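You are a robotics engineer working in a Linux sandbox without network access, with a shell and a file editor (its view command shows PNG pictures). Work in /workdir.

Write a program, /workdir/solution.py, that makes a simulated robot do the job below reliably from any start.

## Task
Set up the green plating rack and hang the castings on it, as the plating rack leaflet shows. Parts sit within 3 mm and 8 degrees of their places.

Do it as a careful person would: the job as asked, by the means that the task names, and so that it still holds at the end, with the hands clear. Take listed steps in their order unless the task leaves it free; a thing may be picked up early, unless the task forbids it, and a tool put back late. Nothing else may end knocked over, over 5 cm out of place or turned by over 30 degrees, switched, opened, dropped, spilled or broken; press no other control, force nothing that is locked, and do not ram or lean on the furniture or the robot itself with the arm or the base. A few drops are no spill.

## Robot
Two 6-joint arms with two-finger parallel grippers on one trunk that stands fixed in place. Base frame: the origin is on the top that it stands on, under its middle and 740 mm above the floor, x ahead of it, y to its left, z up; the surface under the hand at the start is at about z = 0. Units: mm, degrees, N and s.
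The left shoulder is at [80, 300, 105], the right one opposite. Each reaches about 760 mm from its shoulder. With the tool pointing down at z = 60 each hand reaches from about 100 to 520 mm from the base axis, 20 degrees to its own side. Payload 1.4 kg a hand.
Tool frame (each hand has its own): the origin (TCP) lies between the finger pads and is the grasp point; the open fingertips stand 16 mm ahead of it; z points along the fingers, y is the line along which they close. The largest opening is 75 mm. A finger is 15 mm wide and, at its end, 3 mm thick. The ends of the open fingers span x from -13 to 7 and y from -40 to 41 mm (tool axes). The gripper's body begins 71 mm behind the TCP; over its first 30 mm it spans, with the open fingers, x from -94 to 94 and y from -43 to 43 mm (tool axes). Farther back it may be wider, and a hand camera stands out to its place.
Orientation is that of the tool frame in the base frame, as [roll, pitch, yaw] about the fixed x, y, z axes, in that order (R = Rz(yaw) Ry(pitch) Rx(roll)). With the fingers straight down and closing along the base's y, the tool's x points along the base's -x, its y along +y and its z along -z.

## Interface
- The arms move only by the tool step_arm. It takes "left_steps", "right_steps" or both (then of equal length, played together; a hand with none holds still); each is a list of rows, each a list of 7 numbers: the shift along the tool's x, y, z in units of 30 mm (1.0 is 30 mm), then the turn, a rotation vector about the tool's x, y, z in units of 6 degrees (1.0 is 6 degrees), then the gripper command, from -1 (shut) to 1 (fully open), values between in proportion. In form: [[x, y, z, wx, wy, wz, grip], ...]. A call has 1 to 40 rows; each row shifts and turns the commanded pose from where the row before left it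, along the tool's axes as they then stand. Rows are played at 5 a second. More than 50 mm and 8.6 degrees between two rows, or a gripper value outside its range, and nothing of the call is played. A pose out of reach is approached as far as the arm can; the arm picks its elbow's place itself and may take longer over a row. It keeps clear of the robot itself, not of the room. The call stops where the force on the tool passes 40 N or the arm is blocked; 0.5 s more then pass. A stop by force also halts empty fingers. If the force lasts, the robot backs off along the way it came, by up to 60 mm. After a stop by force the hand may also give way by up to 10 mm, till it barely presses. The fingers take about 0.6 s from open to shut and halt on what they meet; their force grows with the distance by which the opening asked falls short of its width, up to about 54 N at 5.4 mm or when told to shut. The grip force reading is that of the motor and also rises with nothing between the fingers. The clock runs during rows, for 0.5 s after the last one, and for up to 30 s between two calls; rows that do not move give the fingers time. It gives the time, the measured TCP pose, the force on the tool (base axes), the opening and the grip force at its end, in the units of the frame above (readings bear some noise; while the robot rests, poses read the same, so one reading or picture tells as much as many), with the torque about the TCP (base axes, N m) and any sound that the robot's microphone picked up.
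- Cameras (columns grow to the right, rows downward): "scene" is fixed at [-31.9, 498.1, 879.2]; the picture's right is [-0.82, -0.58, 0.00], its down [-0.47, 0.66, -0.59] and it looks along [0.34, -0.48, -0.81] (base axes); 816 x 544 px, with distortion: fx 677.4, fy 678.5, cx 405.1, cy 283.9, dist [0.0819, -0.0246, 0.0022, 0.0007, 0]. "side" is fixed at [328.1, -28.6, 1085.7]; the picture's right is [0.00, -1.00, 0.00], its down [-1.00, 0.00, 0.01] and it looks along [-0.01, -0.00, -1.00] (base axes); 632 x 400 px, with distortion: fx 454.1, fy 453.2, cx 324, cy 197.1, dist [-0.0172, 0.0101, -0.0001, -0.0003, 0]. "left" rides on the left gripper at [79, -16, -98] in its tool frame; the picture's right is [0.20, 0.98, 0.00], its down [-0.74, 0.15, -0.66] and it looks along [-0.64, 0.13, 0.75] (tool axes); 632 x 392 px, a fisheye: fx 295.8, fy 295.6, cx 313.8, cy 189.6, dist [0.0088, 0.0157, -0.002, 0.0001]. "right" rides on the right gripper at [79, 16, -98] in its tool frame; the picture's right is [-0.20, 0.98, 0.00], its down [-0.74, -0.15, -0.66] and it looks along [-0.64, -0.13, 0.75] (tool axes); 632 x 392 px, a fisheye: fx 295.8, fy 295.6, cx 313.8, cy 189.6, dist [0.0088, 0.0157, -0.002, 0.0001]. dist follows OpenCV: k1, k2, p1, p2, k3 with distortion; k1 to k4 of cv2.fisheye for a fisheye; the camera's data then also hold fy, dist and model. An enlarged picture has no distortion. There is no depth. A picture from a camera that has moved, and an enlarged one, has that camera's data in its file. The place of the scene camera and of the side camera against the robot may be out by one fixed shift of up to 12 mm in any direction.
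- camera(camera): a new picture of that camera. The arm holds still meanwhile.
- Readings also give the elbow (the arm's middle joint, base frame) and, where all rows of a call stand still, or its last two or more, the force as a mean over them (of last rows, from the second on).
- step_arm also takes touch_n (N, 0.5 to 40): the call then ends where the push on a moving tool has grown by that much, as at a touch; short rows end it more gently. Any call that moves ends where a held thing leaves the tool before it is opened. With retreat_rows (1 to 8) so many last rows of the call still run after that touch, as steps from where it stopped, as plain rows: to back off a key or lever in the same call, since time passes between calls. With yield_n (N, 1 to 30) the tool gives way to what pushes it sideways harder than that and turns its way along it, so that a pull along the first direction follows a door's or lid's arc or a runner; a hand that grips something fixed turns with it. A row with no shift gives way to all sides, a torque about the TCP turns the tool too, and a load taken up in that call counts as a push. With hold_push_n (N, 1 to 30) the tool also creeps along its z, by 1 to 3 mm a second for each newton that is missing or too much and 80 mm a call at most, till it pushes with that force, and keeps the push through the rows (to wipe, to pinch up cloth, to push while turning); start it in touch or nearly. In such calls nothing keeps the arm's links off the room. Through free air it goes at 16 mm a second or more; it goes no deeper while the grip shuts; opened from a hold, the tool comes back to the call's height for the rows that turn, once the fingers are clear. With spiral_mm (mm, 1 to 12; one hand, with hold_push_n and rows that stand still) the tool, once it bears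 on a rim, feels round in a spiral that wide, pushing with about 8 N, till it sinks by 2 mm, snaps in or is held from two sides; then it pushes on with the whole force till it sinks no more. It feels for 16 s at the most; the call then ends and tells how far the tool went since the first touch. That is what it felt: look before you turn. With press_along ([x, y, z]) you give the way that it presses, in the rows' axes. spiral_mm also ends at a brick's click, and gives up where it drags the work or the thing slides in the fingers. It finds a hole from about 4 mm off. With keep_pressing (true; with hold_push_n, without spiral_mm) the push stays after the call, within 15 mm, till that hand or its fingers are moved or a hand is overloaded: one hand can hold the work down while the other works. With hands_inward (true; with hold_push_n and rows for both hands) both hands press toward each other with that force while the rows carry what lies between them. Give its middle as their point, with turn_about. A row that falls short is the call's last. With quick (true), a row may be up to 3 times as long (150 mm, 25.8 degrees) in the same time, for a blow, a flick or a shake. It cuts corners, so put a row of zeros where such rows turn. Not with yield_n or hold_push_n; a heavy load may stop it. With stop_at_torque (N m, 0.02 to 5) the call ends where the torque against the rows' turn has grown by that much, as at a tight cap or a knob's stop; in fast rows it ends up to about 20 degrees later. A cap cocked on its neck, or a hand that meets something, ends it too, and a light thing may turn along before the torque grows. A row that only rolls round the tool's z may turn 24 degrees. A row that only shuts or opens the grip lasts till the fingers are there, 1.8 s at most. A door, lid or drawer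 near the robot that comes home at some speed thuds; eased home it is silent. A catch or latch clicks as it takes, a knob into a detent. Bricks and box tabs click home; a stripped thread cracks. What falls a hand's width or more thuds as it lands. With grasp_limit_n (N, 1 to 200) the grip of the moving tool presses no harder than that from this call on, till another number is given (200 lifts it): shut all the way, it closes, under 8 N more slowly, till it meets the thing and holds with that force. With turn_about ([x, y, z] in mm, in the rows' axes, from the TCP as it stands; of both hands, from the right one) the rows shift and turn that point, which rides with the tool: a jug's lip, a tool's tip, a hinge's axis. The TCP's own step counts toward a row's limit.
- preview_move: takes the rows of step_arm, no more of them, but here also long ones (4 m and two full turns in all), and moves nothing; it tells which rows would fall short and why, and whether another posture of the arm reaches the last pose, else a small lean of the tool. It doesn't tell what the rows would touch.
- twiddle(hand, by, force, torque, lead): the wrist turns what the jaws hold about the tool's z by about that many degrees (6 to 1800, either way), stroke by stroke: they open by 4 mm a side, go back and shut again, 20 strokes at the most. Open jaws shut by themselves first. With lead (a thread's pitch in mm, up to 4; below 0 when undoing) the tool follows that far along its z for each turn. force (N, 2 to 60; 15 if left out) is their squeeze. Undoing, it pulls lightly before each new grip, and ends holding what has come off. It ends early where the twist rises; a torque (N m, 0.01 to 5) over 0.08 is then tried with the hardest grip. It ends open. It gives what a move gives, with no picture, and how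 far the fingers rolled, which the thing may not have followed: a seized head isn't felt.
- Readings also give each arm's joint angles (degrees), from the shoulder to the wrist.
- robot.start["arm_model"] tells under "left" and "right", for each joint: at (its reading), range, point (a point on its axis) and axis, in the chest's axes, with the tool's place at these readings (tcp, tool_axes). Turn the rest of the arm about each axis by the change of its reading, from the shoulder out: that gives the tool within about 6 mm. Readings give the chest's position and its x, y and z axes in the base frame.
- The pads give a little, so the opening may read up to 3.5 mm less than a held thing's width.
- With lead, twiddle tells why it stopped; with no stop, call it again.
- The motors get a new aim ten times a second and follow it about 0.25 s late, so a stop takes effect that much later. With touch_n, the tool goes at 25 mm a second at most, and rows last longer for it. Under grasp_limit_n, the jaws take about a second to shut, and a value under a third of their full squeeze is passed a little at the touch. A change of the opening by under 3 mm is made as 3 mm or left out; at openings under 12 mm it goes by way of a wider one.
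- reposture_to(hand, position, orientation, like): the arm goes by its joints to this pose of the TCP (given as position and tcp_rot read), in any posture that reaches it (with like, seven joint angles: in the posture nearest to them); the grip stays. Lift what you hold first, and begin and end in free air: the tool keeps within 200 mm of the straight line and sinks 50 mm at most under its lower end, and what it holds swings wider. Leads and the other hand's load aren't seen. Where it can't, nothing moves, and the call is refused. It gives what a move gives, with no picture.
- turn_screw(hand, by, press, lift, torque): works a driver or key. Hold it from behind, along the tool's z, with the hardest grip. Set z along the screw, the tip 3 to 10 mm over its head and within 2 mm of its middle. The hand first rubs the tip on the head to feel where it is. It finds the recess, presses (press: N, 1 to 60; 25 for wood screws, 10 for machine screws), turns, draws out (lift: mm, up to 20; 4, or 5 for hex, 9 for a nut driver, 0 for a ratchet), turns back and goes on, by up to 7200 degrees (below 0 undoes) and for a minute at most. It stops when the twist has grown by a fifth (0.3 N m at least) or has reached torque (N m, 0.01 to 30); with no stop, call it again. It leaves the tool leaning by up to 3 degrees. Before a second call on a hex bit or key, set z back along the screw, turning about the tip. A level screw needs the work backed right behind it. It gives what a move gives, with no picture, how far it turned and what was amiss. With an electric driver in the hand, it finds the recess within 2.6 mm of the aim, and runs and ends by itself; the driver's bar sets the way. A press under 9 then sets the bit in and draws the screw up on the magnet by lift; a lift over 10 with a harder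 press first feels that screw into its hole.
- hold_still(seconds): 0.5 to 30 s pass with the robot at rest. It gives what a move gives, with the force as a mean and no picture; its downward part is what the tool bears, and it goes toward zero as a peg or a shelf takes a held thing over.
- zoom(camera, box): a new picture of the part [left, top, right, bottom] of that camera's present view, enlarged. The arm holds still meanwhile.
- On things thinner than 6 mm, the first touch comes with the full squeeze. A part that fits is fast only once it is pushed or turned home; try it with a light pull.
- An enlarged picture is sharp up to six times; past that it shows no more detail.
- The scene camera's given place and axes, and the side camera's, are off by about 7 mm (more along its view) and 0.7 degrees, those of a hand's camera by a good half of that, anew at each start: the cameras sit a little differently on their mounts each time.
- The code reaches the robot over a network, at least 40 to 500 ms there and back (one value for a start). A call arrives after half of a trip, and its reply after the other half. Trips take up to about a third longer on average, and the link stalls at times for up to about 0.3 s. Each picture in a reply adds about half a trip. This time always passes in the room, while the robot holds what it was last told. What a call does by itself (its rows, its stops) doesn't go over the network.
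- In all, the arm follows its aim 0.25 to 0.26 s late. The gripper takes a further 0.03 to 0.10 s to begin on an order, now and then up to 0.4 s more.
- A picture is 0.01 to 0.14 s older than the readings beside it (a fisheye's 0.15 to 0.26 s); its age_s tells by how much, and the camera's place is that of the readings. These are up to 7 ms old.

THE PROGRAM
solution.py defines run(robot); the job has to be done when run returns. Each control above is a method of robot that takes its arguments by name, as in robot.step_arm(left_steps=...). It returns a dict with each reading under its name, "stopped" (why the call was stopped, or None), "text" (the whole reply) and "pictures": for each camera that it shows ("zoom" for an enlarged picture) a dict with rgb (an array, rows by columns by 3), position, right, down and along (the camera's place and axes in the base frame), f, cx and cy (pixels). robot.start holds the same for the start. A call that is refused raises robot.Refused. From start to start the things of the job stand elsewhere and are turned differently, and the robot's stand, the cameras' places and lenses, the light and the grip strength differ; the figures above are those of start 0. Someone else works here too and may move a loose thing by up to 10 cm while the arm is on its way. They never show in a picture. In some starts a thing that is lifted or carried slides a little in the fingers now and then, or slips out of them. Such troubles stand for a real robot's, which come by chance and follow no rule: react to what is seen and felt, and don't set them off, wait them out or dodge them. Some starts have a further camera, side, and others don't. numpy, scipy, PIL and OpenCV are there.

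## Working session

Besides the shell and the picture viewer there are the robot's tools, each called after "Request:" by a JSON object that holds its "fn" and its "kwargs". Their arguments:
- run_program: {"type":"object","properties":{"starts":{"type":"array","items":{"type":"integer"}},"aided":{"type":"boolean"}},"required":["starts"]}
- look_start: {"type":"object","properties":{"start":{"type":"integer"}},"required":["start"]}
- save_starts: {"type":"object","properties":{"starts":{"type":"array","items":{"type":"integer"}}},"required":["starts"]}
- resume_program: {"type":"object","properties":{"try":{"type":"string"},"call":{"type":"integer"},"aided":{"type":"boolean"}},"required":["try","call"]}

Start 0 reads:
t: 0.0
left_position: [397.5, 293.4, 114.4]
left_tcp_rot: [-179.2, -0.8, -179.8]
left_force: [-0.5, -0.4, 0.5]
left_moment: [-0.02, -0.01, -0.01]
left_gripper_width: 74.9
left_grip_force: 0.1
left_joint angles: [0.6, 25.3, 0.0, 76.1, 79.4, 89.2, 0.9]
left_elbow: [193.1, 299.2, 344.1]
right_position: [398.3, -294.4, 121.3]
right_tcp_rot: [179.5, -1.2, 179.8]
right_force: [0.8, -0.3, -0.8]
right_moment: [-0.04, -0.01, -0.02]
right_gripper_width: 74.9
right_grip_force: 0.1
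right_joint angles: [0.6, 26.0, 0.0, 73.6, 81.6, 89.4, 0.8]
right_elbow: [196.0, -299.0, 342.0]
chest position: [-0.2, 0.1, 104.9]
chest axes: [[1.0, 0.0, 0.0], [0.0, 1.0, 0.0], [0.0, 0.0, 1.0]]
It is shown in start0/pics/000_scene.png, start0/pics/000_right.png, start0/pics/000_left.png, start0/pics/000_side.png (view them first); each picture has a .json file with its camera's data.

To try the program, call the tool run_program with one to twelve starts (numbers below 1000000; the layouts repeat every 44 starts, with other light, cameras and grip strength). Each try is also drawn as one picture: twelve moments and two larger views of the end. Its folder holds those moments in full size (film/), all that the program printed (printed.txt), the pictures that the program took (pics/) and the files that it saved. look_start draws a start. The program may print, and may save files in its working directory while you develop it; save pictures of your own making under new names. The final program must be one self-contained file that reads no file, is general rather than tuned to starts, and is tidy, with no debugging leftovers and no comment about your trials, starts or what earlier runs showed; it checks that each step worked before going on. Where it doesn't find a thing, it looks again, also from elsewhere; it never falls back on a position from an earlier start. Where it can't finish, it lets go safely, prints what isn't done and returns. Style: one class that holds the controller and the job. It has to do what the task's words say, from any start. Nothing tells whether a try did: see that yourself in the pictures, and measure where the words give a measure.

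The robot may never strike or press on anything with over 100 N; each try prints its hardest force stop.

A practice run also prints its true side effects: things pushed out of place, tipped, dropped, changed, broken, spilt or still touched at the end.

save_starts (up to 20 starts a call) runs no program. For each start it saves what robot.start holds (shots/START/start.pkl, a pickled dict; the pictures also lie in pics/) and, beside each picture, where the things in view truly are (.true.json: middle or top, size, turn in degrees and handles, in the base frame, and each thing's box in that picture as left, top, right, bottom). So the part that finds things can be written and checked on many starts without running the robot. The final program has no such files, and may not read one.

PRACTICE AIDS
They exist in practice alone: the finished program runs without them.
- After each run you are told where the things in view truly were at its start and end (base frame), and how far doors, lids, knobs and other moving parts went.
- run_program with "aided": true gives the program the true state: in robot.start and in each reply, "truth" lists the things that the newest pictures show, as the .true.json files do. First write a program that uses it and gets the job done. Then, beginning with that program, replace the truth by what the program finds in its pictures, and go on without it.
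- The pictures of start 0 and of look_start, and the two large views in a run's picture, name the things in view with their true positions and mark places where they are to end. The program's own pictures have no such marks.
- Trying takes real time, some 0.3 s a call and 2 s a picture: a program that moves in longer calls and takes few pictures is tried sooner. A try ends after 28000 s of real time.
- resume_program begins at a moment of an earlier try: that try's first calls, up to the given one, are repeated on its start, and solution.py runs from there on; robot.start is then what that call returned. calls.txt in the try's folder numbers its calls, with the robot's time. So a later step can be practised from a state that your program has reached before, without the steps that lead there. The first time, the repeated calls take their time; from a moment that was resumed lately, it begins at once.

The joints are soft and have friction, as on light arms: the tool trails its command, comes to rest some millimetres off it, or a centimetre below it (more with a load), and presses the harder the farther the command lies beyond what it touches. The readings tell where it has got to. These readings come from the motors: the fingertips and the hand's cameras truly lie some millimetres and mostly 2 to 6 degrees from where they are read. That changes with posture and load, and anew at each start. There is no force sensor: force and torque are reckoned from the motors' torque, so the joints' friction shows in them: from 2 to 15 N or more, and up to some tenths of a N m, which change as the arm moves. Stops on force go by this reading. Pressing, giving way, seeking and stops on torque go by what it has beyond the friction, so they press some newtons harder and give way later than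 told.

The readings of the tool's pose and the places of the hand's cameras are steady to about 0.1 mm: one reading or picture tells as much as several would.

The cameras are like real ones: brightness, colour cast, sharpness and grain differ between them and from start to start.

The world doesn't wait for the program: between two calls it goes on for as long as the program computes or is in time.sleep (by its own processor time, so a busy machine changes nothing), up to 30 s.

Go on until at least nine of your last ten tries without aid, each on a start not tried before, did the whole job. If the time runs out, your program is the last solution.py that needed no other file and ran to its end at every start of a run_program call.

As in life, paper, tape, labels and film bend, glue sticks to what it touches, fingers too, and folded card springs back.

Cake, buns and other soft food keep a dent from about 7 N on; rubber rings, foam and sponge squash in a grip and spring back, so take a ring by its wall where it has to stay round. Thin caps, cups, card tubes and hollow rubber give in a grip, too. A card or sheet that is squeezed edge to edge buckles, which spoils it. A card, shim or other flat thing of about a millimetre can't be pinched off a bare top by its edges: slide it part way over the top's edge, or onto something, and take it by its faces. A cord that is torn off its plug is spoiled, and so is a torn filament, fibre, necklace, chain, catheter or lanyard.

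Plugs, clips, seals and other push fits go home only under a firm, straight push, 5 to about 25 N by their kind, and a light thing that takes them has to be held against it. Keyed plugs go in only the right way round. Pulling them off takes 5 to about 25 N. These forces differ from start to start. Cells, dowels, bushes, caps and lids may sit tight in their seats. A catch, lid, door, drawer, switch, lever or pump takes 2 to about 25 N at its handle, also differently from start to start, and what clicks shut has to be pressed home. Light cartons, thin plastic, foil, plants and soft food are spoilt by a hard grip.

```bash
cd /workdir; ls -laR . | head -50; for f in start0/pics/*.json; do echo $f; cat $f; echo; done
```

```text
.:
total 16
drwxr-xr-x  4 agent agent 4096 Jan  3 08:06 .
drwxr-xr-x 22 root  root  4096 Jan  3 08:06 ..
drwxr-xr-x  2 agent agent 4096 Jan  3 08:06 pics
drwxr-xr-x  3 agent agent 4096 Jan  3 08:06 start0

./pics:
total 8
drwxr-xr-x 2 agent agent 4096 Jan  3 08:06 .
drwxr-xr-x 4 agent agent 4096 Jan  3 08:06 ..

./start0:
total 12
drwxr-xr-x 3 agent agent 4096 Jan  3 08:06 .
drwxr-xr-x 4 agent agent 4096 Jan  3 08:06 ..
drwxr-xr-x 2 agent agent 4096 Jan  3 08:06 pics

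./start0/pics:
total 1676
drwxr-xr-x 2 agent agent   4096 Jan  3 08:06 .
drwxr-xr-x 3 agent agent   4096 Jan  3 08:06 ..
-rw-r--r-- 1 agent agent    270 Jan  1  1970 000_left.json
-rw-r--r-- 1 agent agent 339272 Jan  1  1970 000_left.png
-rw-r--r-- 1 agent agent    271 Jan  1  1970 000_right.json
-rw-r--r-- 1 agent agent 384494 Jan  1  1970 000_right.png
-rw-r--r-- 1 agent agent    274 Jan  1  1970 000_scene.json
-rw-r--r-- 1 agent agent 580968 Jan  1  1970 000_scene.png
-rw-r--r-- 1 agent agent    271 Jan  1  1970 000_side.json
-rw-r--r-- 1 agent agent 384495 Jan  1  1970 000_side.png
start0/pics/000_left.json
{"position": [321.2, 278.1, 213.6], "right": [-0.208, 0.9781, -0.0095], "down": [0.7483, 0.1655, 0.6423], "along": [0.6298, 0.1264, -0.7663], "f": 295.8, "cx": 313.8, "cy": 189.6, "fy": 295.6, "dist": [0.0088, 0.0157, -0.002, 0.0001], "model": "fisheye", "age_s": 0.163}
start0/pics/000_right.json
{"position": [322.6, -279.4, 221.2], "right": [0.2065, 0.9785, 0.0049], "down": [0.7521, -0.162, 0.6388], "along": [0.6258, -0.1281, -0.7694], "f": 295.8, "cx": 313.8, "cy": 189.6, "fy": 295.6, "dist": [0.0088, 0.0157, -0.002, 0.0001], "model": "fisheye", "age_s": 0.227}
start0/pics/000_scene.json
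{"position": [-31.9, 498.1, 879.2], "right": [-0.8179, -0.5754, 0.0], "down": [-0.4655, 0.6616, -0.5879], "along": [0.3383, -0.4809, -0.8089], "f": 677.4, "cx": 405.1, "cy": 283.9, "fy": 678.5, "dist": [0.0819, -0.0246, 0.0022, 0.0007, 0], "model": "radial", "age_s": 0.102}
start0/pics/000_side.json
{"position": [328.1, -28.6, 1085.7], "right": [0.0, -1.0, 0.0045], "down": [-0.9999, 0.0001, 0.0148], "along": [-0.0148, -0.0045, -0.9999], "f": 454.1, "cx": 324.0, "cy": 197.1, "fy": 453.2, "dist": [-0.0172, 0.0101, -0.0001, -0.0003, 0], "model": "radial", "age_s": 0.1}
```

View /workdir/start0/pics/000_scene.png

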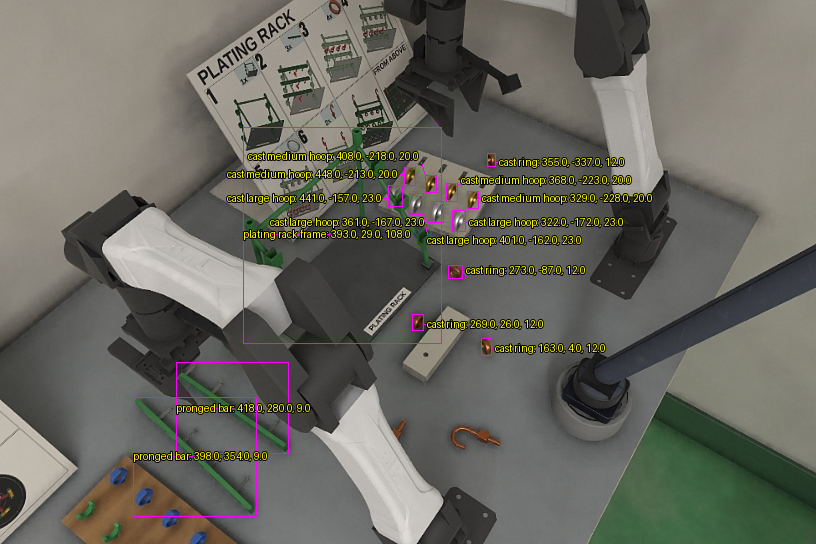

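View /workdir/start0/pics/000_side.png

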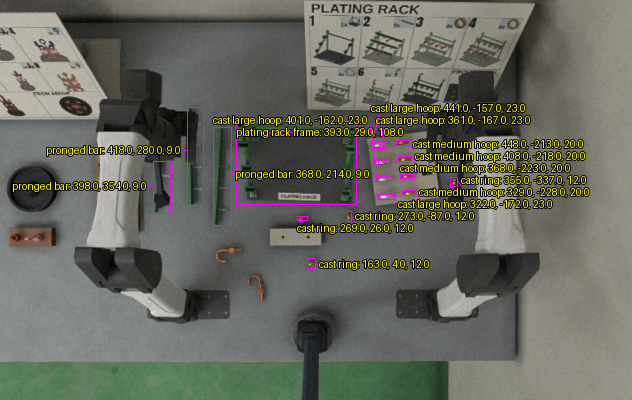

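View /workdir/start0/pics/000_left.png

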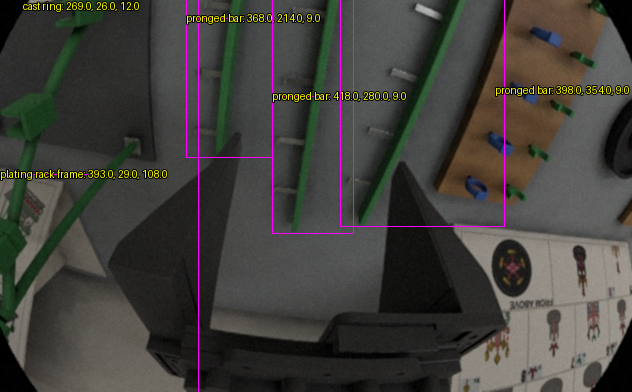

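View /workdir/start0/pics/000_right.png

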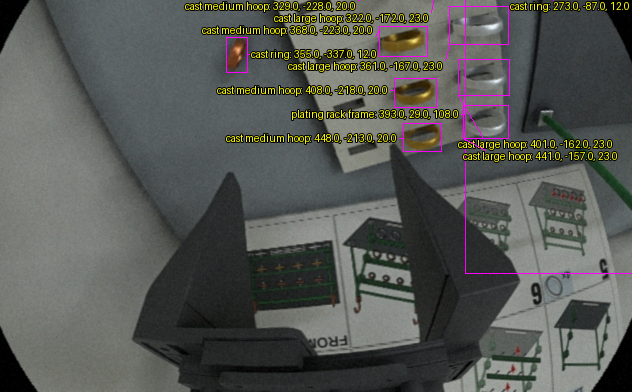

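Request:
{"fn": "save_starts", "kwargs": {"starts": [0,1,2,3,4,5,6,7,8,9,10,11,12,13,14,15,16,17,18,19]}}

```text
shots/0: start.pkl, pics/000_scene.true.json, pics/000_right.true.json, pics/000_left.true.json, pics/000_side.true.json
shots/1: start.pkl, pics/000_scene.true.json, pics/000_right.true.json, pics/000_left.true.json, pics/000_side.true.json
shots/2: start.pkl, pics/000_scene.true.json, pics/000_right.true.json, pics/000_left.true.json, pics/000_side.true.json
shots/3: start.pkl, pics/000_scene.true.json, pics/000_right.true.json, pics/000_left.true.json, pics/000_side.true.json
shots/4: start.pkl, pics/000_scene.true.json, pics/000_right.true.json, pics/000_left.true.json, pics/000_side.true.json
shots/5: start.pkl, pics/000_scene.true.json, pics/000_right.true.json, pics/000_left.true.json, pics/000_side.true.json
shots/6: start.pkl, pics/000_scene.true.json, pics/000_right.true.json, pics/000_left.true.json, pics/000_side.true.json
shots/7: start.pkl, pics/000_scene.true.json, pics/000_right.true.json, pics/000_left.true.json, pics/000_side.true.json
shots/8: start.pkl, pics/000_scene.true.json, pics/000_right.true.json, pics/000_left.true.json, pics/000_side.true.json
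shots/9: start.pkl, pics/000_scene.true.json, pics/000_right.true.json, pics/000_left.true.json, pics/000_side.true.json
shots/10: start.pkl, pics/000_scene.true.json, pics/000_right.true.json, pics/000_left.true.json, pics/000_side.true.json
shots/11: start.pkl, pics/000_scene.true.json, pics/000_right.true.json, pics/000_left.true.json, pics/000_side.true.json
shots/12: start.pkl, pics/000_scene.true.json, pics/000_right.true.json, pics/000_left.true.json, pics/000_side.true.json
shots/13: start.pkl, pics/000_scene.true.json, pics/000_right.true.json, pics/000_left.true.json, pics/000_side.true.json
shots/14: start.pkl, pics/000_scene.true.json, pics/000_right.true.json, pics/000_left.true.json, pics/000_side.true.json
shots/15: start.pkl, pics/000_scene.true.json, pics/000_right.true.json, pics/000_left.true.json, pics/000_side.true.json
shots/16: start.pkl, pics/000_scene.true.json, pics/000_right.true.json, pics/000_left.true.json, pics/000_side.true.json
shots/17: start.pkl, pics/000_scene.true.json, pics/000_right.true.json, pics/000_left.true.json, pics/000_side.true.json
shots/18: start.pkl, pics/000_scene.true.json, pics/000_right.true.json, pics/000_left.true.json, pics/000_side.true.json
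shots/19: start.pkl, pics/000_scene.true.json, pics/000_right.true.json, pics/000_left.true.json, pics/000_side.true.json
```

```bash
cd /workdir; ls -R shots | head -40; cat shots/0/pics/*scene*.true.json; nproc; free -g; python3 -c "import cv2,scipy,numpy,sys;print(cv2.__version__,scipy.__version__,numpy.__version__,sys.version)"; pip list 2>/dev/null
```

```text
shots:
0
1
10
11
12
13
14
15
16
17
18
19
2
3
4
5
6
7
8
9

shots/0:
pics
start.pkl

shots/0/pics:
000_left.json
000_left.png
000_left.true.json
000_right.json
000_right.png
000_right.true.json
000_scene.json
000_scene.png
000_scene.true.json
000_side.json
000_side.png
000_side.true.json

{"time_s": 0.0, "things": [{"name": "plating rack frame", "centre": [393.0, 29.0, 108.0], "size": [250.0, 170.0, 215.0], "yaw": -92.0, "tilt": 0, "foot_top_z": [0.0, 215.0], "box": [243, 127, 441, 343]}, {"name": "pronged bar", "centre": [368.0, 214.0, 9.0], "size": [231.0, 28.0, 18.0], "yaw": -4.0, "tilt": 0, "foot_top_z": [0.0, 18.0]}, {"name": "pronged bar", "centre": [418.0, 280.0, 9.0], "size": [231.0, 28.0, 18.0], "yaw": 1.0, "tilt": 0, "foot_top_z": [0.0, 18.0], "box": [176, 362, 288, 453]}, {"name": "pronged bar", "centre": [398.0, 354.0, 9.0], "size": [231.0, 28.0, 18.0], "yaw": -5.0, "tilt": 0, "foot_top_z": [0.0, 18.0], "box": [133, 397, 256, 516]}, {"name": "cast ring", "centre": [273.0, -87.0, 12.0], "size": [23.0, 7.0, 23.0], "yaw": 178.0, "tilt": 0, "foot_top_z": [0.0, 23.0], "box": [448, 265, 462, 278]}, {"name": "cast ring", "centre": [163.0, 4.0, 12.0], "size": [23.0, 7.0, 23.0], "yaw": -35.0, "tilt": 0, "foot_top_z": [0.0, 23.0], "box": [481, 338, 491, 355]}, {"name": "cast ring", "centre": [355.0, -337.0, 12.0], "size": [23.0, 7.0, 23.0], "yaw": 143.0, "tilt": 0, "foot_top_z": [0.0, 23.0], "box": [487, 153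, 495, 166]}, {"name": "cast ring", "centre": [269.0, 26.0, 12.0], "size": [23.0, 7.0, 23.0], "yaw": 91.0, "tilt": 0, "foot_top_z": [0.0, 23.0], "box": [412, 314, 423, 330]}, {"name": "cast medium hoop", "centre": [329.0, -228.0, 20.0], "size": [30.0, 7.0, 30.0], "yaw": -83.0, "tilt": 0, "foot_top_z": [5.0, 35.0], "box": [467, 191, 478, 208]}, {"name": "cast medium hoop", "centre": [368.0, -223.0, 20.0], "size": [30.0, 7.0, 30.0], "yaw": -83.0, "tilt": 0, "foot_top_z": [5.0, 35.0], "box": [446, 183, 457, 201]}, {"name": "cast medium hoop", "centre": [408.0, -218.0, 20.0], "size": [30.0, 7.0, 30.0], "yaw": -83.0, "tilt": 0, "foot_top_z": [5.0, 35.0], "box": [425, 175, 436, 192]}, {"name": "cast medium hoop", "centre": [448.0, -213.0, 20.0], "size": [30.0, 7.0, 30.0], "yaw": -83.0, "tilt": 0, "foot_top_z": [5.0, 35.0], "box": [404, 167, 415, 185]}, {"name": "cast large hoop", "centre": [322.0, -172.0, 23.0], "size": [36.0, 7.0, 36.0], "yaw": -83.0, "tilt": 0, "foot_top_z": [5.0, 41.0], "box": [452, 210, 465, 231]}, {"name": "cast large hoop", "centre": [361.0, -167.0, 23.0], "size": [36.0, 7.0, 36.0], "yaw": -83.0, "tilt": 0, "foot_top_z": [5.0, 41.0], "box": [431, 201, 443, 222]}, {"name": "cast large hoop", "centre": [401.0, -162.0, 23.0], "size": [36.0, 7.0, 36.0], "yaw": -83.0, "tilt": 0, "foot_top_z": [5.0, 41.0], "box": [409, 193, 423, 214]}, {"name": "cast large hoop", "centre": [441.0, -157.0, 23.0], "size": [36.0, 7.0, 36.0], "yaw": -83.0, "tilt": 0, "foot_top_z": [5.0, 41.0], "box": [388, 185, 402, 206]}]}2
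               total        used        free      shared  buff/cache   available
Mem:               3           0           3           0           0           3
Swap:              0           0           0
4.12.0 1.16.1 2.3.5 3.13.15 (main, Aug  5 2026, 12:25:43) [GCC 15.3.0]
```

```bash
cd /workdir; python3 -c "
import pickle,numpy as np
s=pickle.load(open('shots/0/start.pkl','rb'))
for k,v in s.items():
    if k=='pictures':
        for c,p in v.items(): print(c,{a:(b.shape if hasattr(b,'shape') and b.ndim>1 else b) for a,b in p.items()})
    else: print(k,repr(v))
"
python3 -c "
from PIL import Image
for c in ['scene','side']:
  ims=[Image.open(f'shots/{i}/pics/000_{c}.png') for i in range(6)]
  w,h=ims[0].size
  M=Image.new('RGB',(w*2,h*3))
  for i,m in enumerate(ims): M.paste(m,((i%2)*w,(i//2)*h))
  M.save(f'm_{c}.png')
"
```

```text
stopped None
text 't: 0.0\nleft_position: [397.5, 293.4, 114.4]\nleft_tcp_rot: [-179.2, -0.8, -179.8]\nleft_force: [-0.5, -0.4, 0.5]\nleft_moment: [-0.02, -0.01, -0.01]\nleft_gripper_width: 74.9\nleft_grip_force: 0.1\nleft_joint angles: [0.6, 25.3, 0.0, 76.1, 79.4, 89.2, 0.9]\nleft_elbow: [193.1, 299.2, 344.1]\nright_position: [398.3, -294.4, 121.3]\nright_tcp_rot: [179.5, -1.2, 179.8]\nright_force: [0.8, -0.3, -0.8]\nright_moment: [-0.04, -0.01, -0.02]\nright_gripper_width: 74.9\nright_grip_force: 0.1\nright_joint angles: [0.6, 26.0, 0.0, 73.6, 81.6, 89.4, 0.8]\nright_elbow: [196.0, -299.0, 342.0]\nchest position: [-0.2, 0.1, 104.9]\nchest axes: [[1.0, 0.0, 0.0], [0.0, 1.0, 0.0], [0.0, 0.0, 1.0]]'
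t 0.0
left_position [397.5, 293.4, 114.4]
left_tcp_rot [-179.2, -0.8, -179.8]
left_force [-0.5, -0.4, 0.5]
left_moment [-0.02, -0.01, -0.01]
left_gripper_width 74.9
left_grip_force 0.1
left_joint angles [0.6, 25.3, 0.0, 76.1, 79.4, 89.2, 0.9]
left_elbow [193.1, 299.2, 344.1]
right_position [398.3, -294.4, 121.3]
right_tcp_rot [179.5, -1.2, 179.8]
right_force [0.8, -0.3, -0.8]
right_moment [-0.04, -0.01, -0.02]
right_gripper_width 74.9
right_grip_force 0.1
right_joint angles [0.6, 26.0, 0.0, 73.6, 81.6, 89.4, 0.8]
right_elbow [196.0, -299.0, 342.0]
chest position [-0.2, 0.1, 104.9]
chest axes [[1.0, 0.0, 0.0], [0.0, 1.0, 0.0], [0.0, 0.0, 1.0]]
scene {'position': array([-31.9, 498.1, 879.2]), 'right': array([-0.8179, -0.5754,  0.    ]), 'down': array([-0.4655,  0.6616, -0.5879]), 'along': array([ 0.3383, -0.4809, -0.8089]), 'f': 677.4, 'cx': 405.1, 'cy': 283.9, 'fy': 678.5, 'dist': array([ 0.0819, -0.0246,  0.0022,  0.0007,  0.    ]), 'model': 'radial', 'age_s': 0.102, 'rgb': (544, 816, 3)}
right {'position': array([ 322.6, -279.4,  221.2]), 'right': array([0.2065, 0.9785, 0.0049]), 'down': array([ 0.7521, -0.162 ,  0.6388]), 'along': array([ 0.6258, -0.1281, -0.7694]), 'f': 295.8, 'cx': 313.8, 'cy': 189.6, 'fy': 295.6, 'dist': array([ 0.0088,  0.0157, -0.002 ,  0.0001]), 'model': 'fisheye', 'age_s': 0.227, 'rgb': (392, 632, 3)}
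left {'position': array([321.2, 278.1, 213.6]), 'right': array([-0.208 ,  0.9781, -0.0095]), 'down': array([0.7483, 0.1655, 0.6423]), 'along': array([ 0.6298,  0.1264, -0.7663]), 'f': 295.8, 'cx': 313.8, 'cy': 189.6, 'fy': 295.6, 'dist': array([ 0.0088,  0.0157, -0.002 ,  0.0001]), 'model': 'fisheye', 'age_s': 0.163, 'rgb': (392, 632, 3)}
side {'position': array([ 328.1,  -28.6, 1085.7]), 'right': array([ 0.    , -1.    ,  0.0045]), 'down': array([-9.999e-01,  1.000e-04,  1.480e-02]), 'along': array([-0.0148, -0.0045, -0.9999]), 'f': 454.1, 'cx': 324.0, 'cy': 197.1, 'fy': 453.2, 'dist': array([-0.0172,  0.0101, -0.0001, -0.0003,  0.    ]), 'model': 'radial', 'age_s': 0.1, 'rgb': (400, 632, 3)}
arm_model {'left': {'at': [0.63, 25.32, 0.0, 76.08, 79.42, 89.23, 0.88], 'range': [[-148.0, 173.0], [-88.0, 118.0], [0.0, 0.0], [2.0, 175.0], [-88.0, 88.0], [2.0, 178.0], [-118.0, 118.0]], 'point': [[60.0, 300.0, -40.9], [80.0, 299.8, 0.0], [80.0, 299.8, 0.0], [192.9, 298.5, 238.7], [444.9, 295.7, 249.1], [483.3, 295.3, 174.5], [443.3, 295.3, 139.8]], 'axis': [[0.0, 0.0, -1.0], [0.0111, 0.9999, 0.0], [0.0, 0.0, 0.0], [0.0111, 0.9999, 0.0], [0.0111, 0.9999, 0.0], [0.9998, -0.0111, -0.0143], [0.0144, 0.0132, 0.9998]], 'slides': [False, False, False, False, False, False, False], 'tcp': [397.5, 293.4, 9.5], 'tool_axes': [[-0.9999, -0.0043, 0.0145], [-0.0045, 0.9999, -0.0132], [-0.0144, -0.0132, -0.9998]]}, 'right': {'at': [0.57, 25.98, 0.0, 73.58, 81.6, 89.45, 0.78], 'range': [[-148.0, 173.0], [-88.0, 118.0], [0.0, 0.0], [2.0, 175.0], [-88.0, 88.0], [2.0, 178.0], [-118.0, 118.0]], 'point': [[60.0, -300.0, -40.9], [80.0, -299.8, 0.0], [80.0, -299.8, 0.0], [195.6, -298.6, 237.4], [447.2, -296.1, 255.8], [485.2, -295.8, 181.0], [445.0, -295.8, 146.6]], 'axis': [[0.0, 0.0, 1.0], [-0.0099,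 1.0, 0.0], [0.0, 0.0, 0.0], [-0.0099, 1.0, 0.0], [-0.0099, 1.0, 0.0], [-0.9997, -0.0099, 0.0203], [-0.0204, 0.0094, -0.9997]], 'slides': [False, False, False, False, False, False, False], 'tcp': [398.3, -294.4, 16.5], 'tool_axes': [[-0.9998, 0.0038, 0.0204], [0.0039, 0.9999, 0.0094], [-0.0204, 0.0094, -0.9997]]}}
```

View /workdir/m_scene.png

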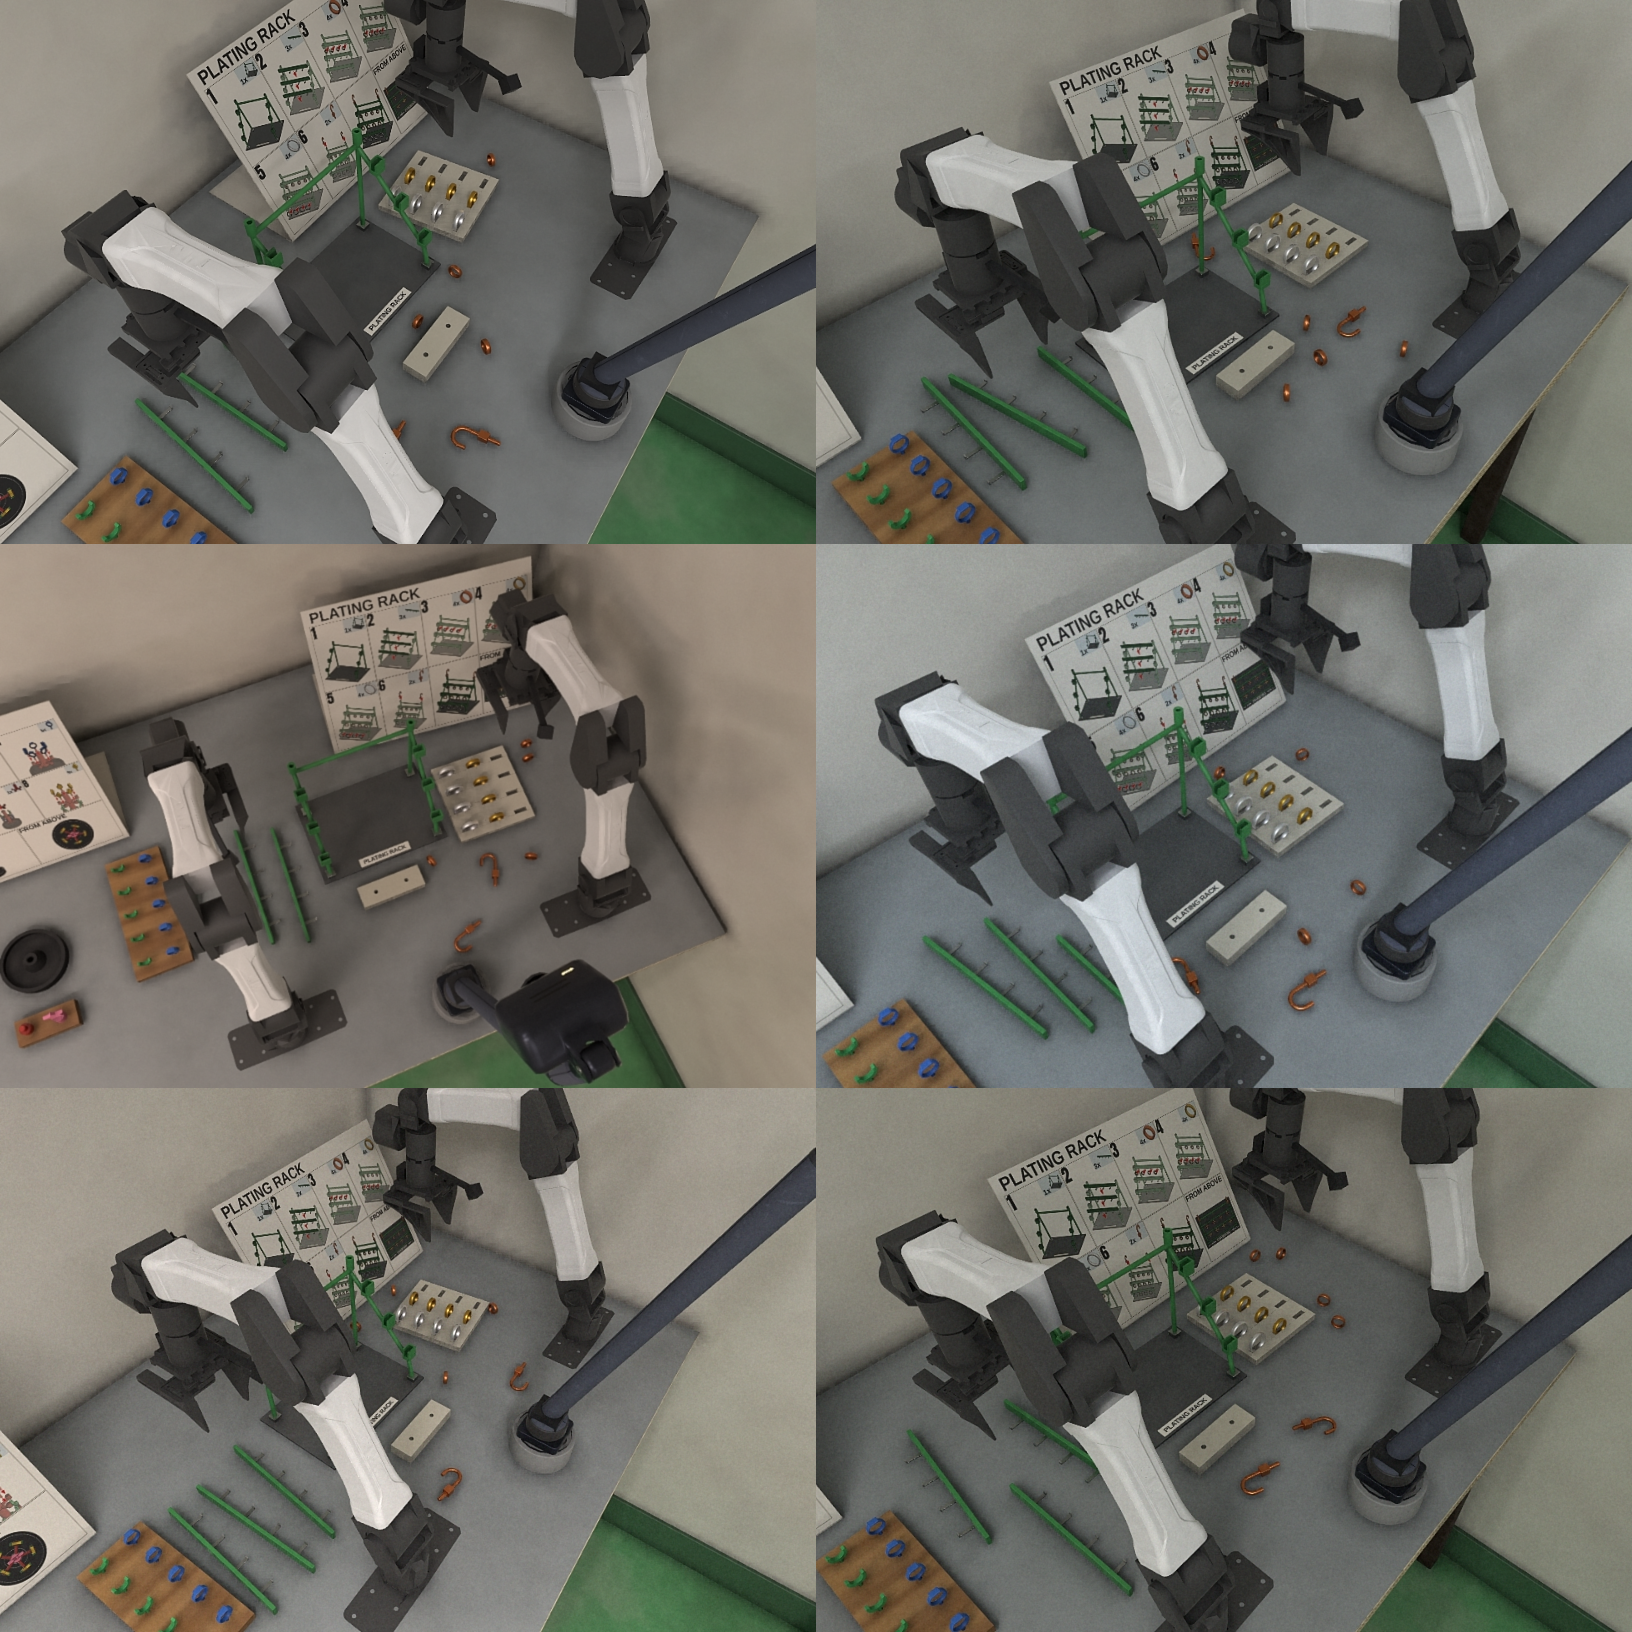

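View /workdir/m_side.png

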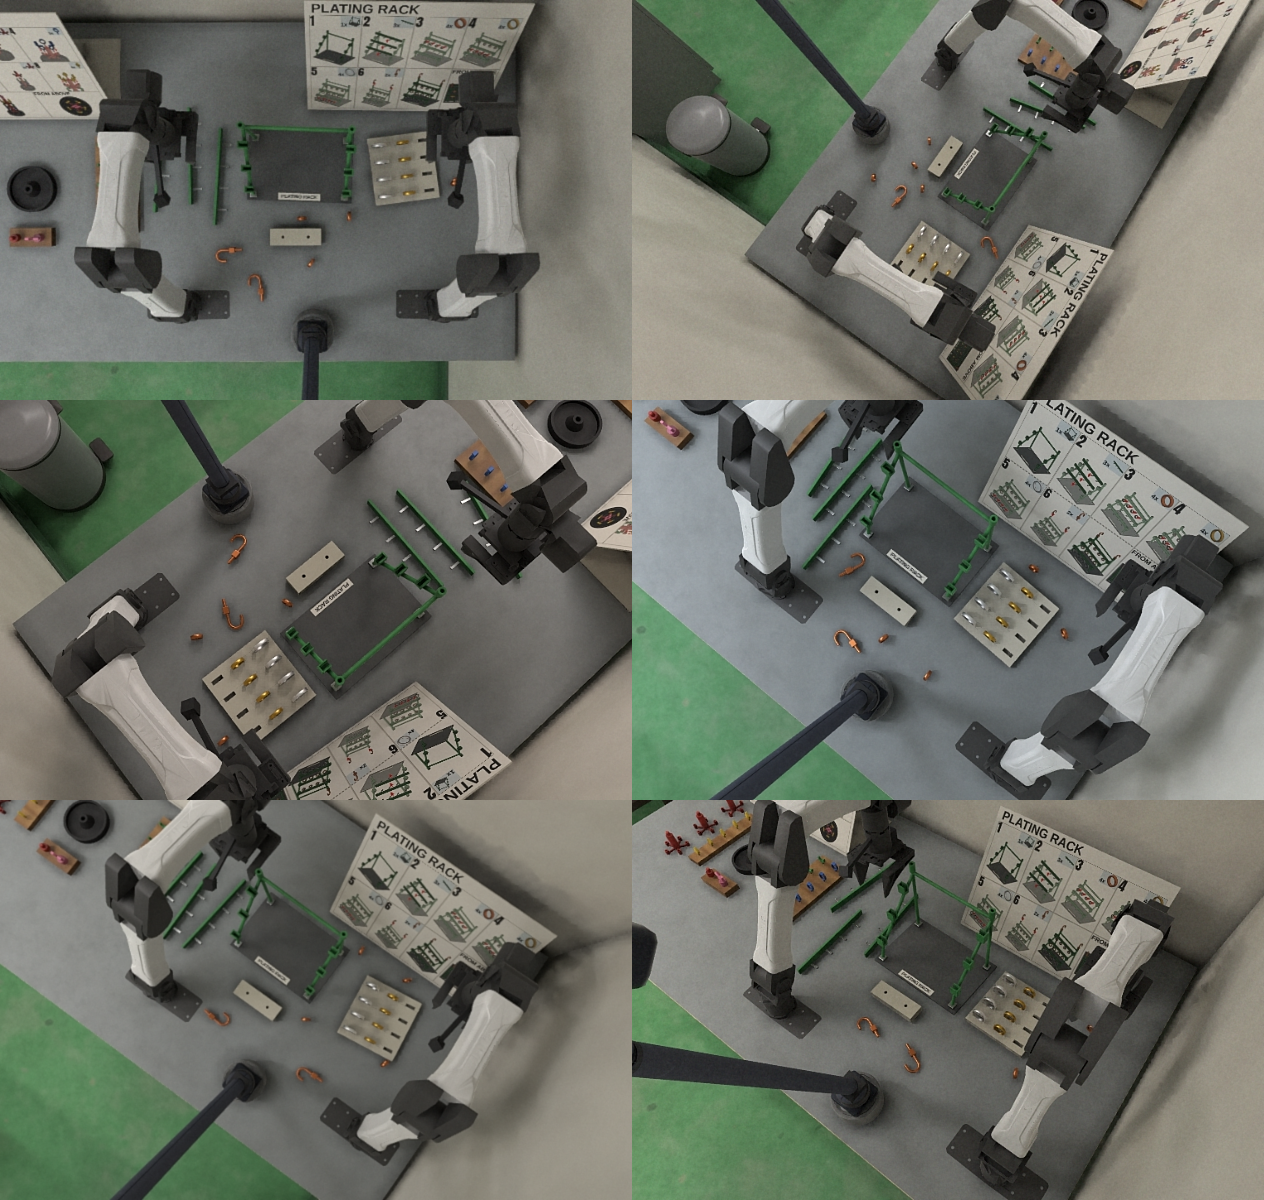

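```bash
cd /workdir; cat > solution.py <<'E'
import numpy as np, pickle
def run(robot):
    print(robot.start.get('truth'))
    r=robot.step_arm(right_steps=[[0.8,0,-0.3,0,0,0,1]]*8)
    for b in ([300,0,540,115],[305,10,420,65],[415,10,530,65],[305,60,420,115],[410,60,525,115],[235,115,365,215],[205,220,335,305],[365,125,470,210],[180,110,250,230]):
        r=robot.zoom(camera='side',box=b)
        p=r['pictures']['zoom']
        print({k:(v.shape if k=='rgb' else v) for k,v in p.items()}, r.get('t'))
    print(r.keys())
    print(r['text'])
E
```

```text
(no output)
```

Request:
{"fn": "run_program", "kwargs": {"starts": [0], "aided": true}}

```text
start 0: the program ran to its end; ended at 3 s after 10 calls; force stops 0; side effects: none; picture: runs/002_start0/film.png
truly, at the start (base frame, mm): plating rack frame middle [393.0, 29.0, 108.0], turned -92.0 degrees; pronged bar middle [368.0, 214.0, 9.0], turned -4.0 degrees; pronged bar middle [418.0, 280.0, 9.0], turned 1.0 degrees; pronged bar middle [398.0, 354.0, 9.0], turned -5.0 degrees; cast ring middle [273.0, -87.0, 12.0], turned 178.0 degrees; cast ring middle [163.0, 4.0, 12.0], turned -35.0 degrees; cast ring middle [355.0, -337.0, 12.0], turned 143.0 degrees; cast ring middle [269.0, 26.0, 12.0], turned 91.0 degrees; cast medium hoop middle [329.0, -228.0, 20.0], turned -83.0 degrees; cast medium hoop middle [368.0, -223.0, 20.0], turned -83.0 degrees; cast medium hoop middle [408.0, -218.0, 20.0], turned -83.0 degrees; cast medium hoop middle [448.0, -213.0, 20.0], turned -83.0 degrees; cast large hoop middle [322.0, -172.0, 23.0], turned -83.0 degrees; cast large hoop middle [361.0, -167.0, 23.0], turned -83.0 degrees; cast large hoop middle [401.0, -162.0, 23.0], turned -83.0 degrees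; cast large hoop middle [441.0, -157.0, 23.0], turned -83.0 degrees
truly, at the end (base frame, mm): plating rack frame middle [393.0, 29.0, 108.0], turned -92.0 degrees; pronged bar middle [368.0, 214.0, 9.0], turned -4.0 degrees; pronged bar middle [418.0, 280.0, 9.0], turned 1.0 degrees; pronged bar middle [398.0, 354.0, 9.0], turned -5.0 degrees; cast ring middle [273.0, -87.0, 12.0], turned 178.0 degrees; cast ring middle [163.0, 4.0, 12.0], turned -35.0 degrees; cast ring middle [355.0, -337.0, 12.0], turned 143.0 degrees; cast ring middle [269.0, 26.0, 12.0], turned 91.0 degrees; cast medium hoop middle [329.0, -228.0, 20.0], turned -83.0 degrees; cast medium hoop middle [368.0, -223.0, 20.0], turned -83.0 degrees; cast medium hoop middle [408.0, -218.0, 20.0], turned -83.0 degrees; cast medium hoop middle [448.0, -213.0, 20.0], turned -83.0 degrees; cast large hoop middle [322.0, -172.0, 23.0], turned -83.0 degrees; cast large hoop middle [361.0, -167.0, 23.0], turned -83.0 degrees; cast large hoop middle [401.0, -162.0, 23.0], turned -83.0 degrees; cast large hoop middle [441.0, -157.0, 23.0], turned -83.0 degrees
'down': array([-9.999e-01,  1.000e-04,  1.480e-02]), 'along': array([-0.0148, -0.0045, -0.9999]), 'f': 1189.1, 'cx': 62.9, 'cy': 540.0, 'age_s': 0.084, 'rgb': (396, 632, 3)} None
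{'position': array([ 328.1,  -28.6, 1085.7]), 'right': array([ 0.    , -1.    ,  0.0045]), 'down': array([-9.999e-01,  1.000e-04,  1.480e-02]), 'along': array([-0.0148, -0.0045, -0.9999]), 'f': 2487.9, 'cx': 104.3, 'cy': 1076.1, 'age_s': 0.107, 'rgb': (396, 632, 3)} None
{'position': array([ 328.1,  -28.6, 1085.7]), 'right': array([ 0.    , -1.    ,  0.0045]), 'down': array([-9.999e-01,  1.000e-04,  1.480e-02]), 'along': array([-0.0148, -0.0045, -0.9999]), 'f': 2475.3, 'cx': -497.5, 'cy': 1073.0, 'age_s': 0.083, 'rgb': (396, 632, 3)} None
{'position': array([ 328.1,  -28.6, 1085.7]), 'right': array([ 0.    , -1.    ,  0.0045]), 'down': array([-9.999e-01,  1.000e-04,  1.480e-02]), 'along': array([-0.0148, -0.0045, -0.9999]), 'f': 2489.6, 'cx': 104.4, 'cy': 800.8, 'age_s': 0.096, 'rgb': (396, 632, 3)} None
{'position': array([ 328.1,  -28.6, 1085.7]), 'right': array([ 0.    , -1.    ,  0.0045]), 'down': array([-9.999e-01,  1.000e-04,  1.480e-02]), 'along': array([-0.0148, -0.0045, -0.9999]), 'f': 2477.1, 'cx': -469.7, 'cy': 798.8, 'age_s': 0.086, 'rgb': (396, 632, 3)} None
{'position': array([ 328.1,  -28.6, 1085.7]), 'right': array([ 0.    , -1.    ,  0.0045]), 'down': array([-9.999e-01,  1.000e-04,  1.480e-02]), 'along': array([-0.0148, -0.0045, -0.9999]), 'f': 1791.9, 'cx': 410.8, 'cy': 324.8, 'age_s': 0.109, 'rgb': (396, 632, 3)} None
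{'position': array([ 328.1,  -28.6, 1085.7]), 'right': array([ 0.    , -1.    ,  0.0045]), 'down': array([-9.999e-01,  1.000e-04,  1.480e-02]), 'along': array([-0.0148, -0.0045, -0.9999]), 'f': 2106.3, 'cx': 566.9, 'cy': -106.6, 'age_s': 0.099, 'rgb': (396, 632, 3)} None
{'position': array([ 328.1,  -28.6, 1085.7]), 'right': array([ 0.    , -1.    ,  0.0045]), 'down': array([-9.999e-01,  1.000e-04,  1.480e-02]), 'along': array([-0.0148, -0.0045, -0.9999]), 'f': 2106.3, 'cx': -118.7, 'cy': 335.5, 'age_s': 0.099, 'rgb': (396, 632, 3)} None
{'position': array([ 328.1,  -28.6, 1085.7]), 'right': array([ 0.    , -1.    ,  0.0045]), 'down': array([-9.999e-01,  1.000e-04,  1.480e-02]), 'along': array([-0.0148, -0.0045, -0.9999]), 'f': 1492.4, 'cx': 674.7, 'cy': 287.2, 'age_s': 0.099, 'rgb': (396, 632, 3)} None
dict_keys(['stopped', 'text', '3.29 times; it has an f, cx and cy of its own', 'truth', 'pictures'])
3.29 times; it has an f, cx and cy of its own
```

```bash
cd /workdir; ls -R runs/002_start0; head -c 3000 runs/002_start0/printed.txt; cat runs/002_start0/calls.txt
cat > mont.py <<'E'
import sys
from PIL import Image
out=sys.argv[1]; n=int(sys.argv[2]); fs=sys.argv[3:]
ims=[Image.open(f) for f in fs]
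w=max(i.size[0] for i in ims);h=max(i.size[1] for i in ims)
M=Image.new('RGB',(w*n,h*((len(ims)+n-1)//n)))
for i,m in enumerate(ims): M.paste(m,((i%n)*w,(i//n)*h))
M.save(out)
E
python3 mont.py m.png 2 $(ls runs/002_start0/pics/*zoom*.png | tail -8)
```

```text
runs/002_start0:
calls.txt
film
film.png
pics
printed.txt
solution.py

runs/002_start0/film:
00_0s.png
01_0s.png
02_0s.png
03_0s.png
04_0s.png
05_0s.png
06_3s.png
07_3s.png
08_3s.png
09_3s.png
10_3s.png
11_3s.png

runs/002_start0/pics:
000_left.json
000_left.png
000_right.json
000_right.png
000_scene.json
000_scene.png
000_side.json
000_side.png
002_zoom.json
002_zoom.png
003_zoom.json
003_zoom.png
004_zoom.json
004_zoom.png
005_zoom.json
005_zoom.png
006_zoom.json
006_zoom.png
007_zoom.json
007_zoom.png
008_zoom.json
008_zoom.png
009_zoom.json
009_zoom.png
010_zoom.json
010_zoom.png
[{'name': 'plating rack frame', 'centre': [393.0, 29.0, 108.0], 'size': [250.0, 170.0, 215.0], 'yaw': -92.0, 'tilt': 0, 'foot_top_z': [0.0, 215.0]}, {'name': 'pronged bar', 'centre': [368.0, 214.0, 9.0], 'size': [231.0, 28.0, 18.0], 'yaw': -4.0, 'tilt': 0, 'foot_top_z': [0.0, 18.0]}, {'name': 'pronged bar', 'centre': [418.0, 280.0, 9.0], 'size': [231.0, 28.0, 18.0], 'yaw': 1.0, 'tilt': 0, 'foot_top_z': [0.0, 18.0]}, {'name': 'pronged bar', 'centre': [398.0, 354.0, 9.0], 'size': [231.0, 28.0, 18.0], 'yaw': -5.0, 'tilt': 0, 'foot_top_z': [0.0, 18.0]}, {'name': 'cast ring', 'centre': [273.0, -87.0, 12.0], 'size': [23.0, 7.0, 23.0], 'yaw': 178.0, 'tilt': 0, 'foot_top_z': [0.0, 23.0]}, {'name': 'cast ring', 'centre': [163.0, 4.0, 12.0], 'size': [23.0, 7.0, 23.0], 'yaw': -35.0, 'tilt': 0, 'foot_top_z': [0.0, 23.0]}, {'name': 'cast ring', 'centre': [355.0, -337.0, 12.0], 'size': [23.0, 7.0, 23.0], 'yaw': 143.0, 'tilt': 0, 'foot_top_z': [0.0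, 23.0]}, {'name': 'cast ring', 'centre': [269.0, 26.0, 12.0], 'size': [23.0, 7.0, 23.0], 'yaw': 91.0, 'tilt': 0, 'foot_top_z': [0.0, 23.0]}, {'name': 'cast medium hoop', 'centre': [329.0, -228.0, 20.0], 'size': [30.0, 7.0, 30.0], 'yaw': -83.0, 'tilt': 0, 'foot_top_z': [5.0, 35.0]}, {'name': 'cast medium hoop', 'centre': [368.0, -223.0, 20.0], 'size': [30.0, 7.0, 30.0], 'yaw': -83.0, 'tilt': 0, 'foot_top_z': [5.0, 35.0]}, {'name': 'cast medium hoop', 'centre': [408.0, -218.0, 20.0], 'size': [30.0, 7.0, 30.0], 'yaw': -83.0, 'tilt': 0, 'foot_top_z': [5.0, 35.0]}, {'name': 'cast medium hoop', 'centre': [448.0, -213.0, 20.0], 'size': [30.0, 7.0, 30.0], 'yaw': -83.0, 'tilt': 0, 'foot_top_z': [5.0, 35.0]}, {'name': 'cast large hoop', 'centre': [322.0, -172.0, 23.0], 'size': [36.0, 7.0, 36.0], 'yaw': -83.0, 'tilt': 0, 'foot_top_z': [5.0, 41.0]}, {'name': 'cast large hoop', 'centre': [361.0, -167.0, 23.0], 'size': [36.0, 7.0, 36.0], 'yaw': -83.0, 'tilt': 0, 'foot_top_z': [5.0, 41.0]}, {'name': 'cast large hoop', 'centre': [401.0, -162.0, 23.0], 'size': [36.0, 7.0, 36.0], 'yaw': -83.0, 'tilt': 0, 'foot_top_z': [5.0, 41.0]}, {'name': 'cast large hoop', 'centre': [441.0, -157.0, 23.0], 'size': [36.0, 7.0, 36.0], 'yaw': -83.0, 'tilt': 0, 'foot_top_z': [5.0, 41.0]}]
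{'position': array([ 328.1,  -28.6, 1085.7]), 'right': array([ 0.    , -1.    ,  0.0045]), 'down': array([-9.999e-01,  1.000e-04,  1.480e-02]), 'along': array([-0.0148, -0.0045, -0.9999]), 'f': 1189.1, 'cx': 62.9, 'cy': 540.0, 'age_s': 0.084, 'rgb': (396, 632, 3)} None
{'position': array([ 328.1,  -28.6, 1085.7]), 'right': array([ 0.    , -1.    ,  0.0045]), 'down': array([-9.999e-01,  1.000e-04,  1.480e-02]), 'along': array([-0.0148, -0.0045, -0.9999]), 'f': 2487.9, 'cx': 104.3, 'cy': 1076.1, 'age_s': 0.107, 'rgb': (396, 632, 3)} None
{'position': array([ 328.1,  -28.6, 1085.7]), 'right': array([ 0.    , -1.    ,  0.0045]), 'down': array([-9.999e-01,  1.000e-04,  1.480e-02]), 'along': array([-0.0148, -0.0045, -0.9999]), 'f': 2475.3, 'cx': -497.5, 'cy': 1073.0, 'age_s'1 1.8 s step_arm
2 1.8 s zoom
3 1.9 s zoom
4 2.0 s zoom
5 2.1 s zoom
6 2.2 s zoom
7 2.3 s zoom
8 2.4 s zoom
9 2.5 s zoom
10 2.6 s zoom
```

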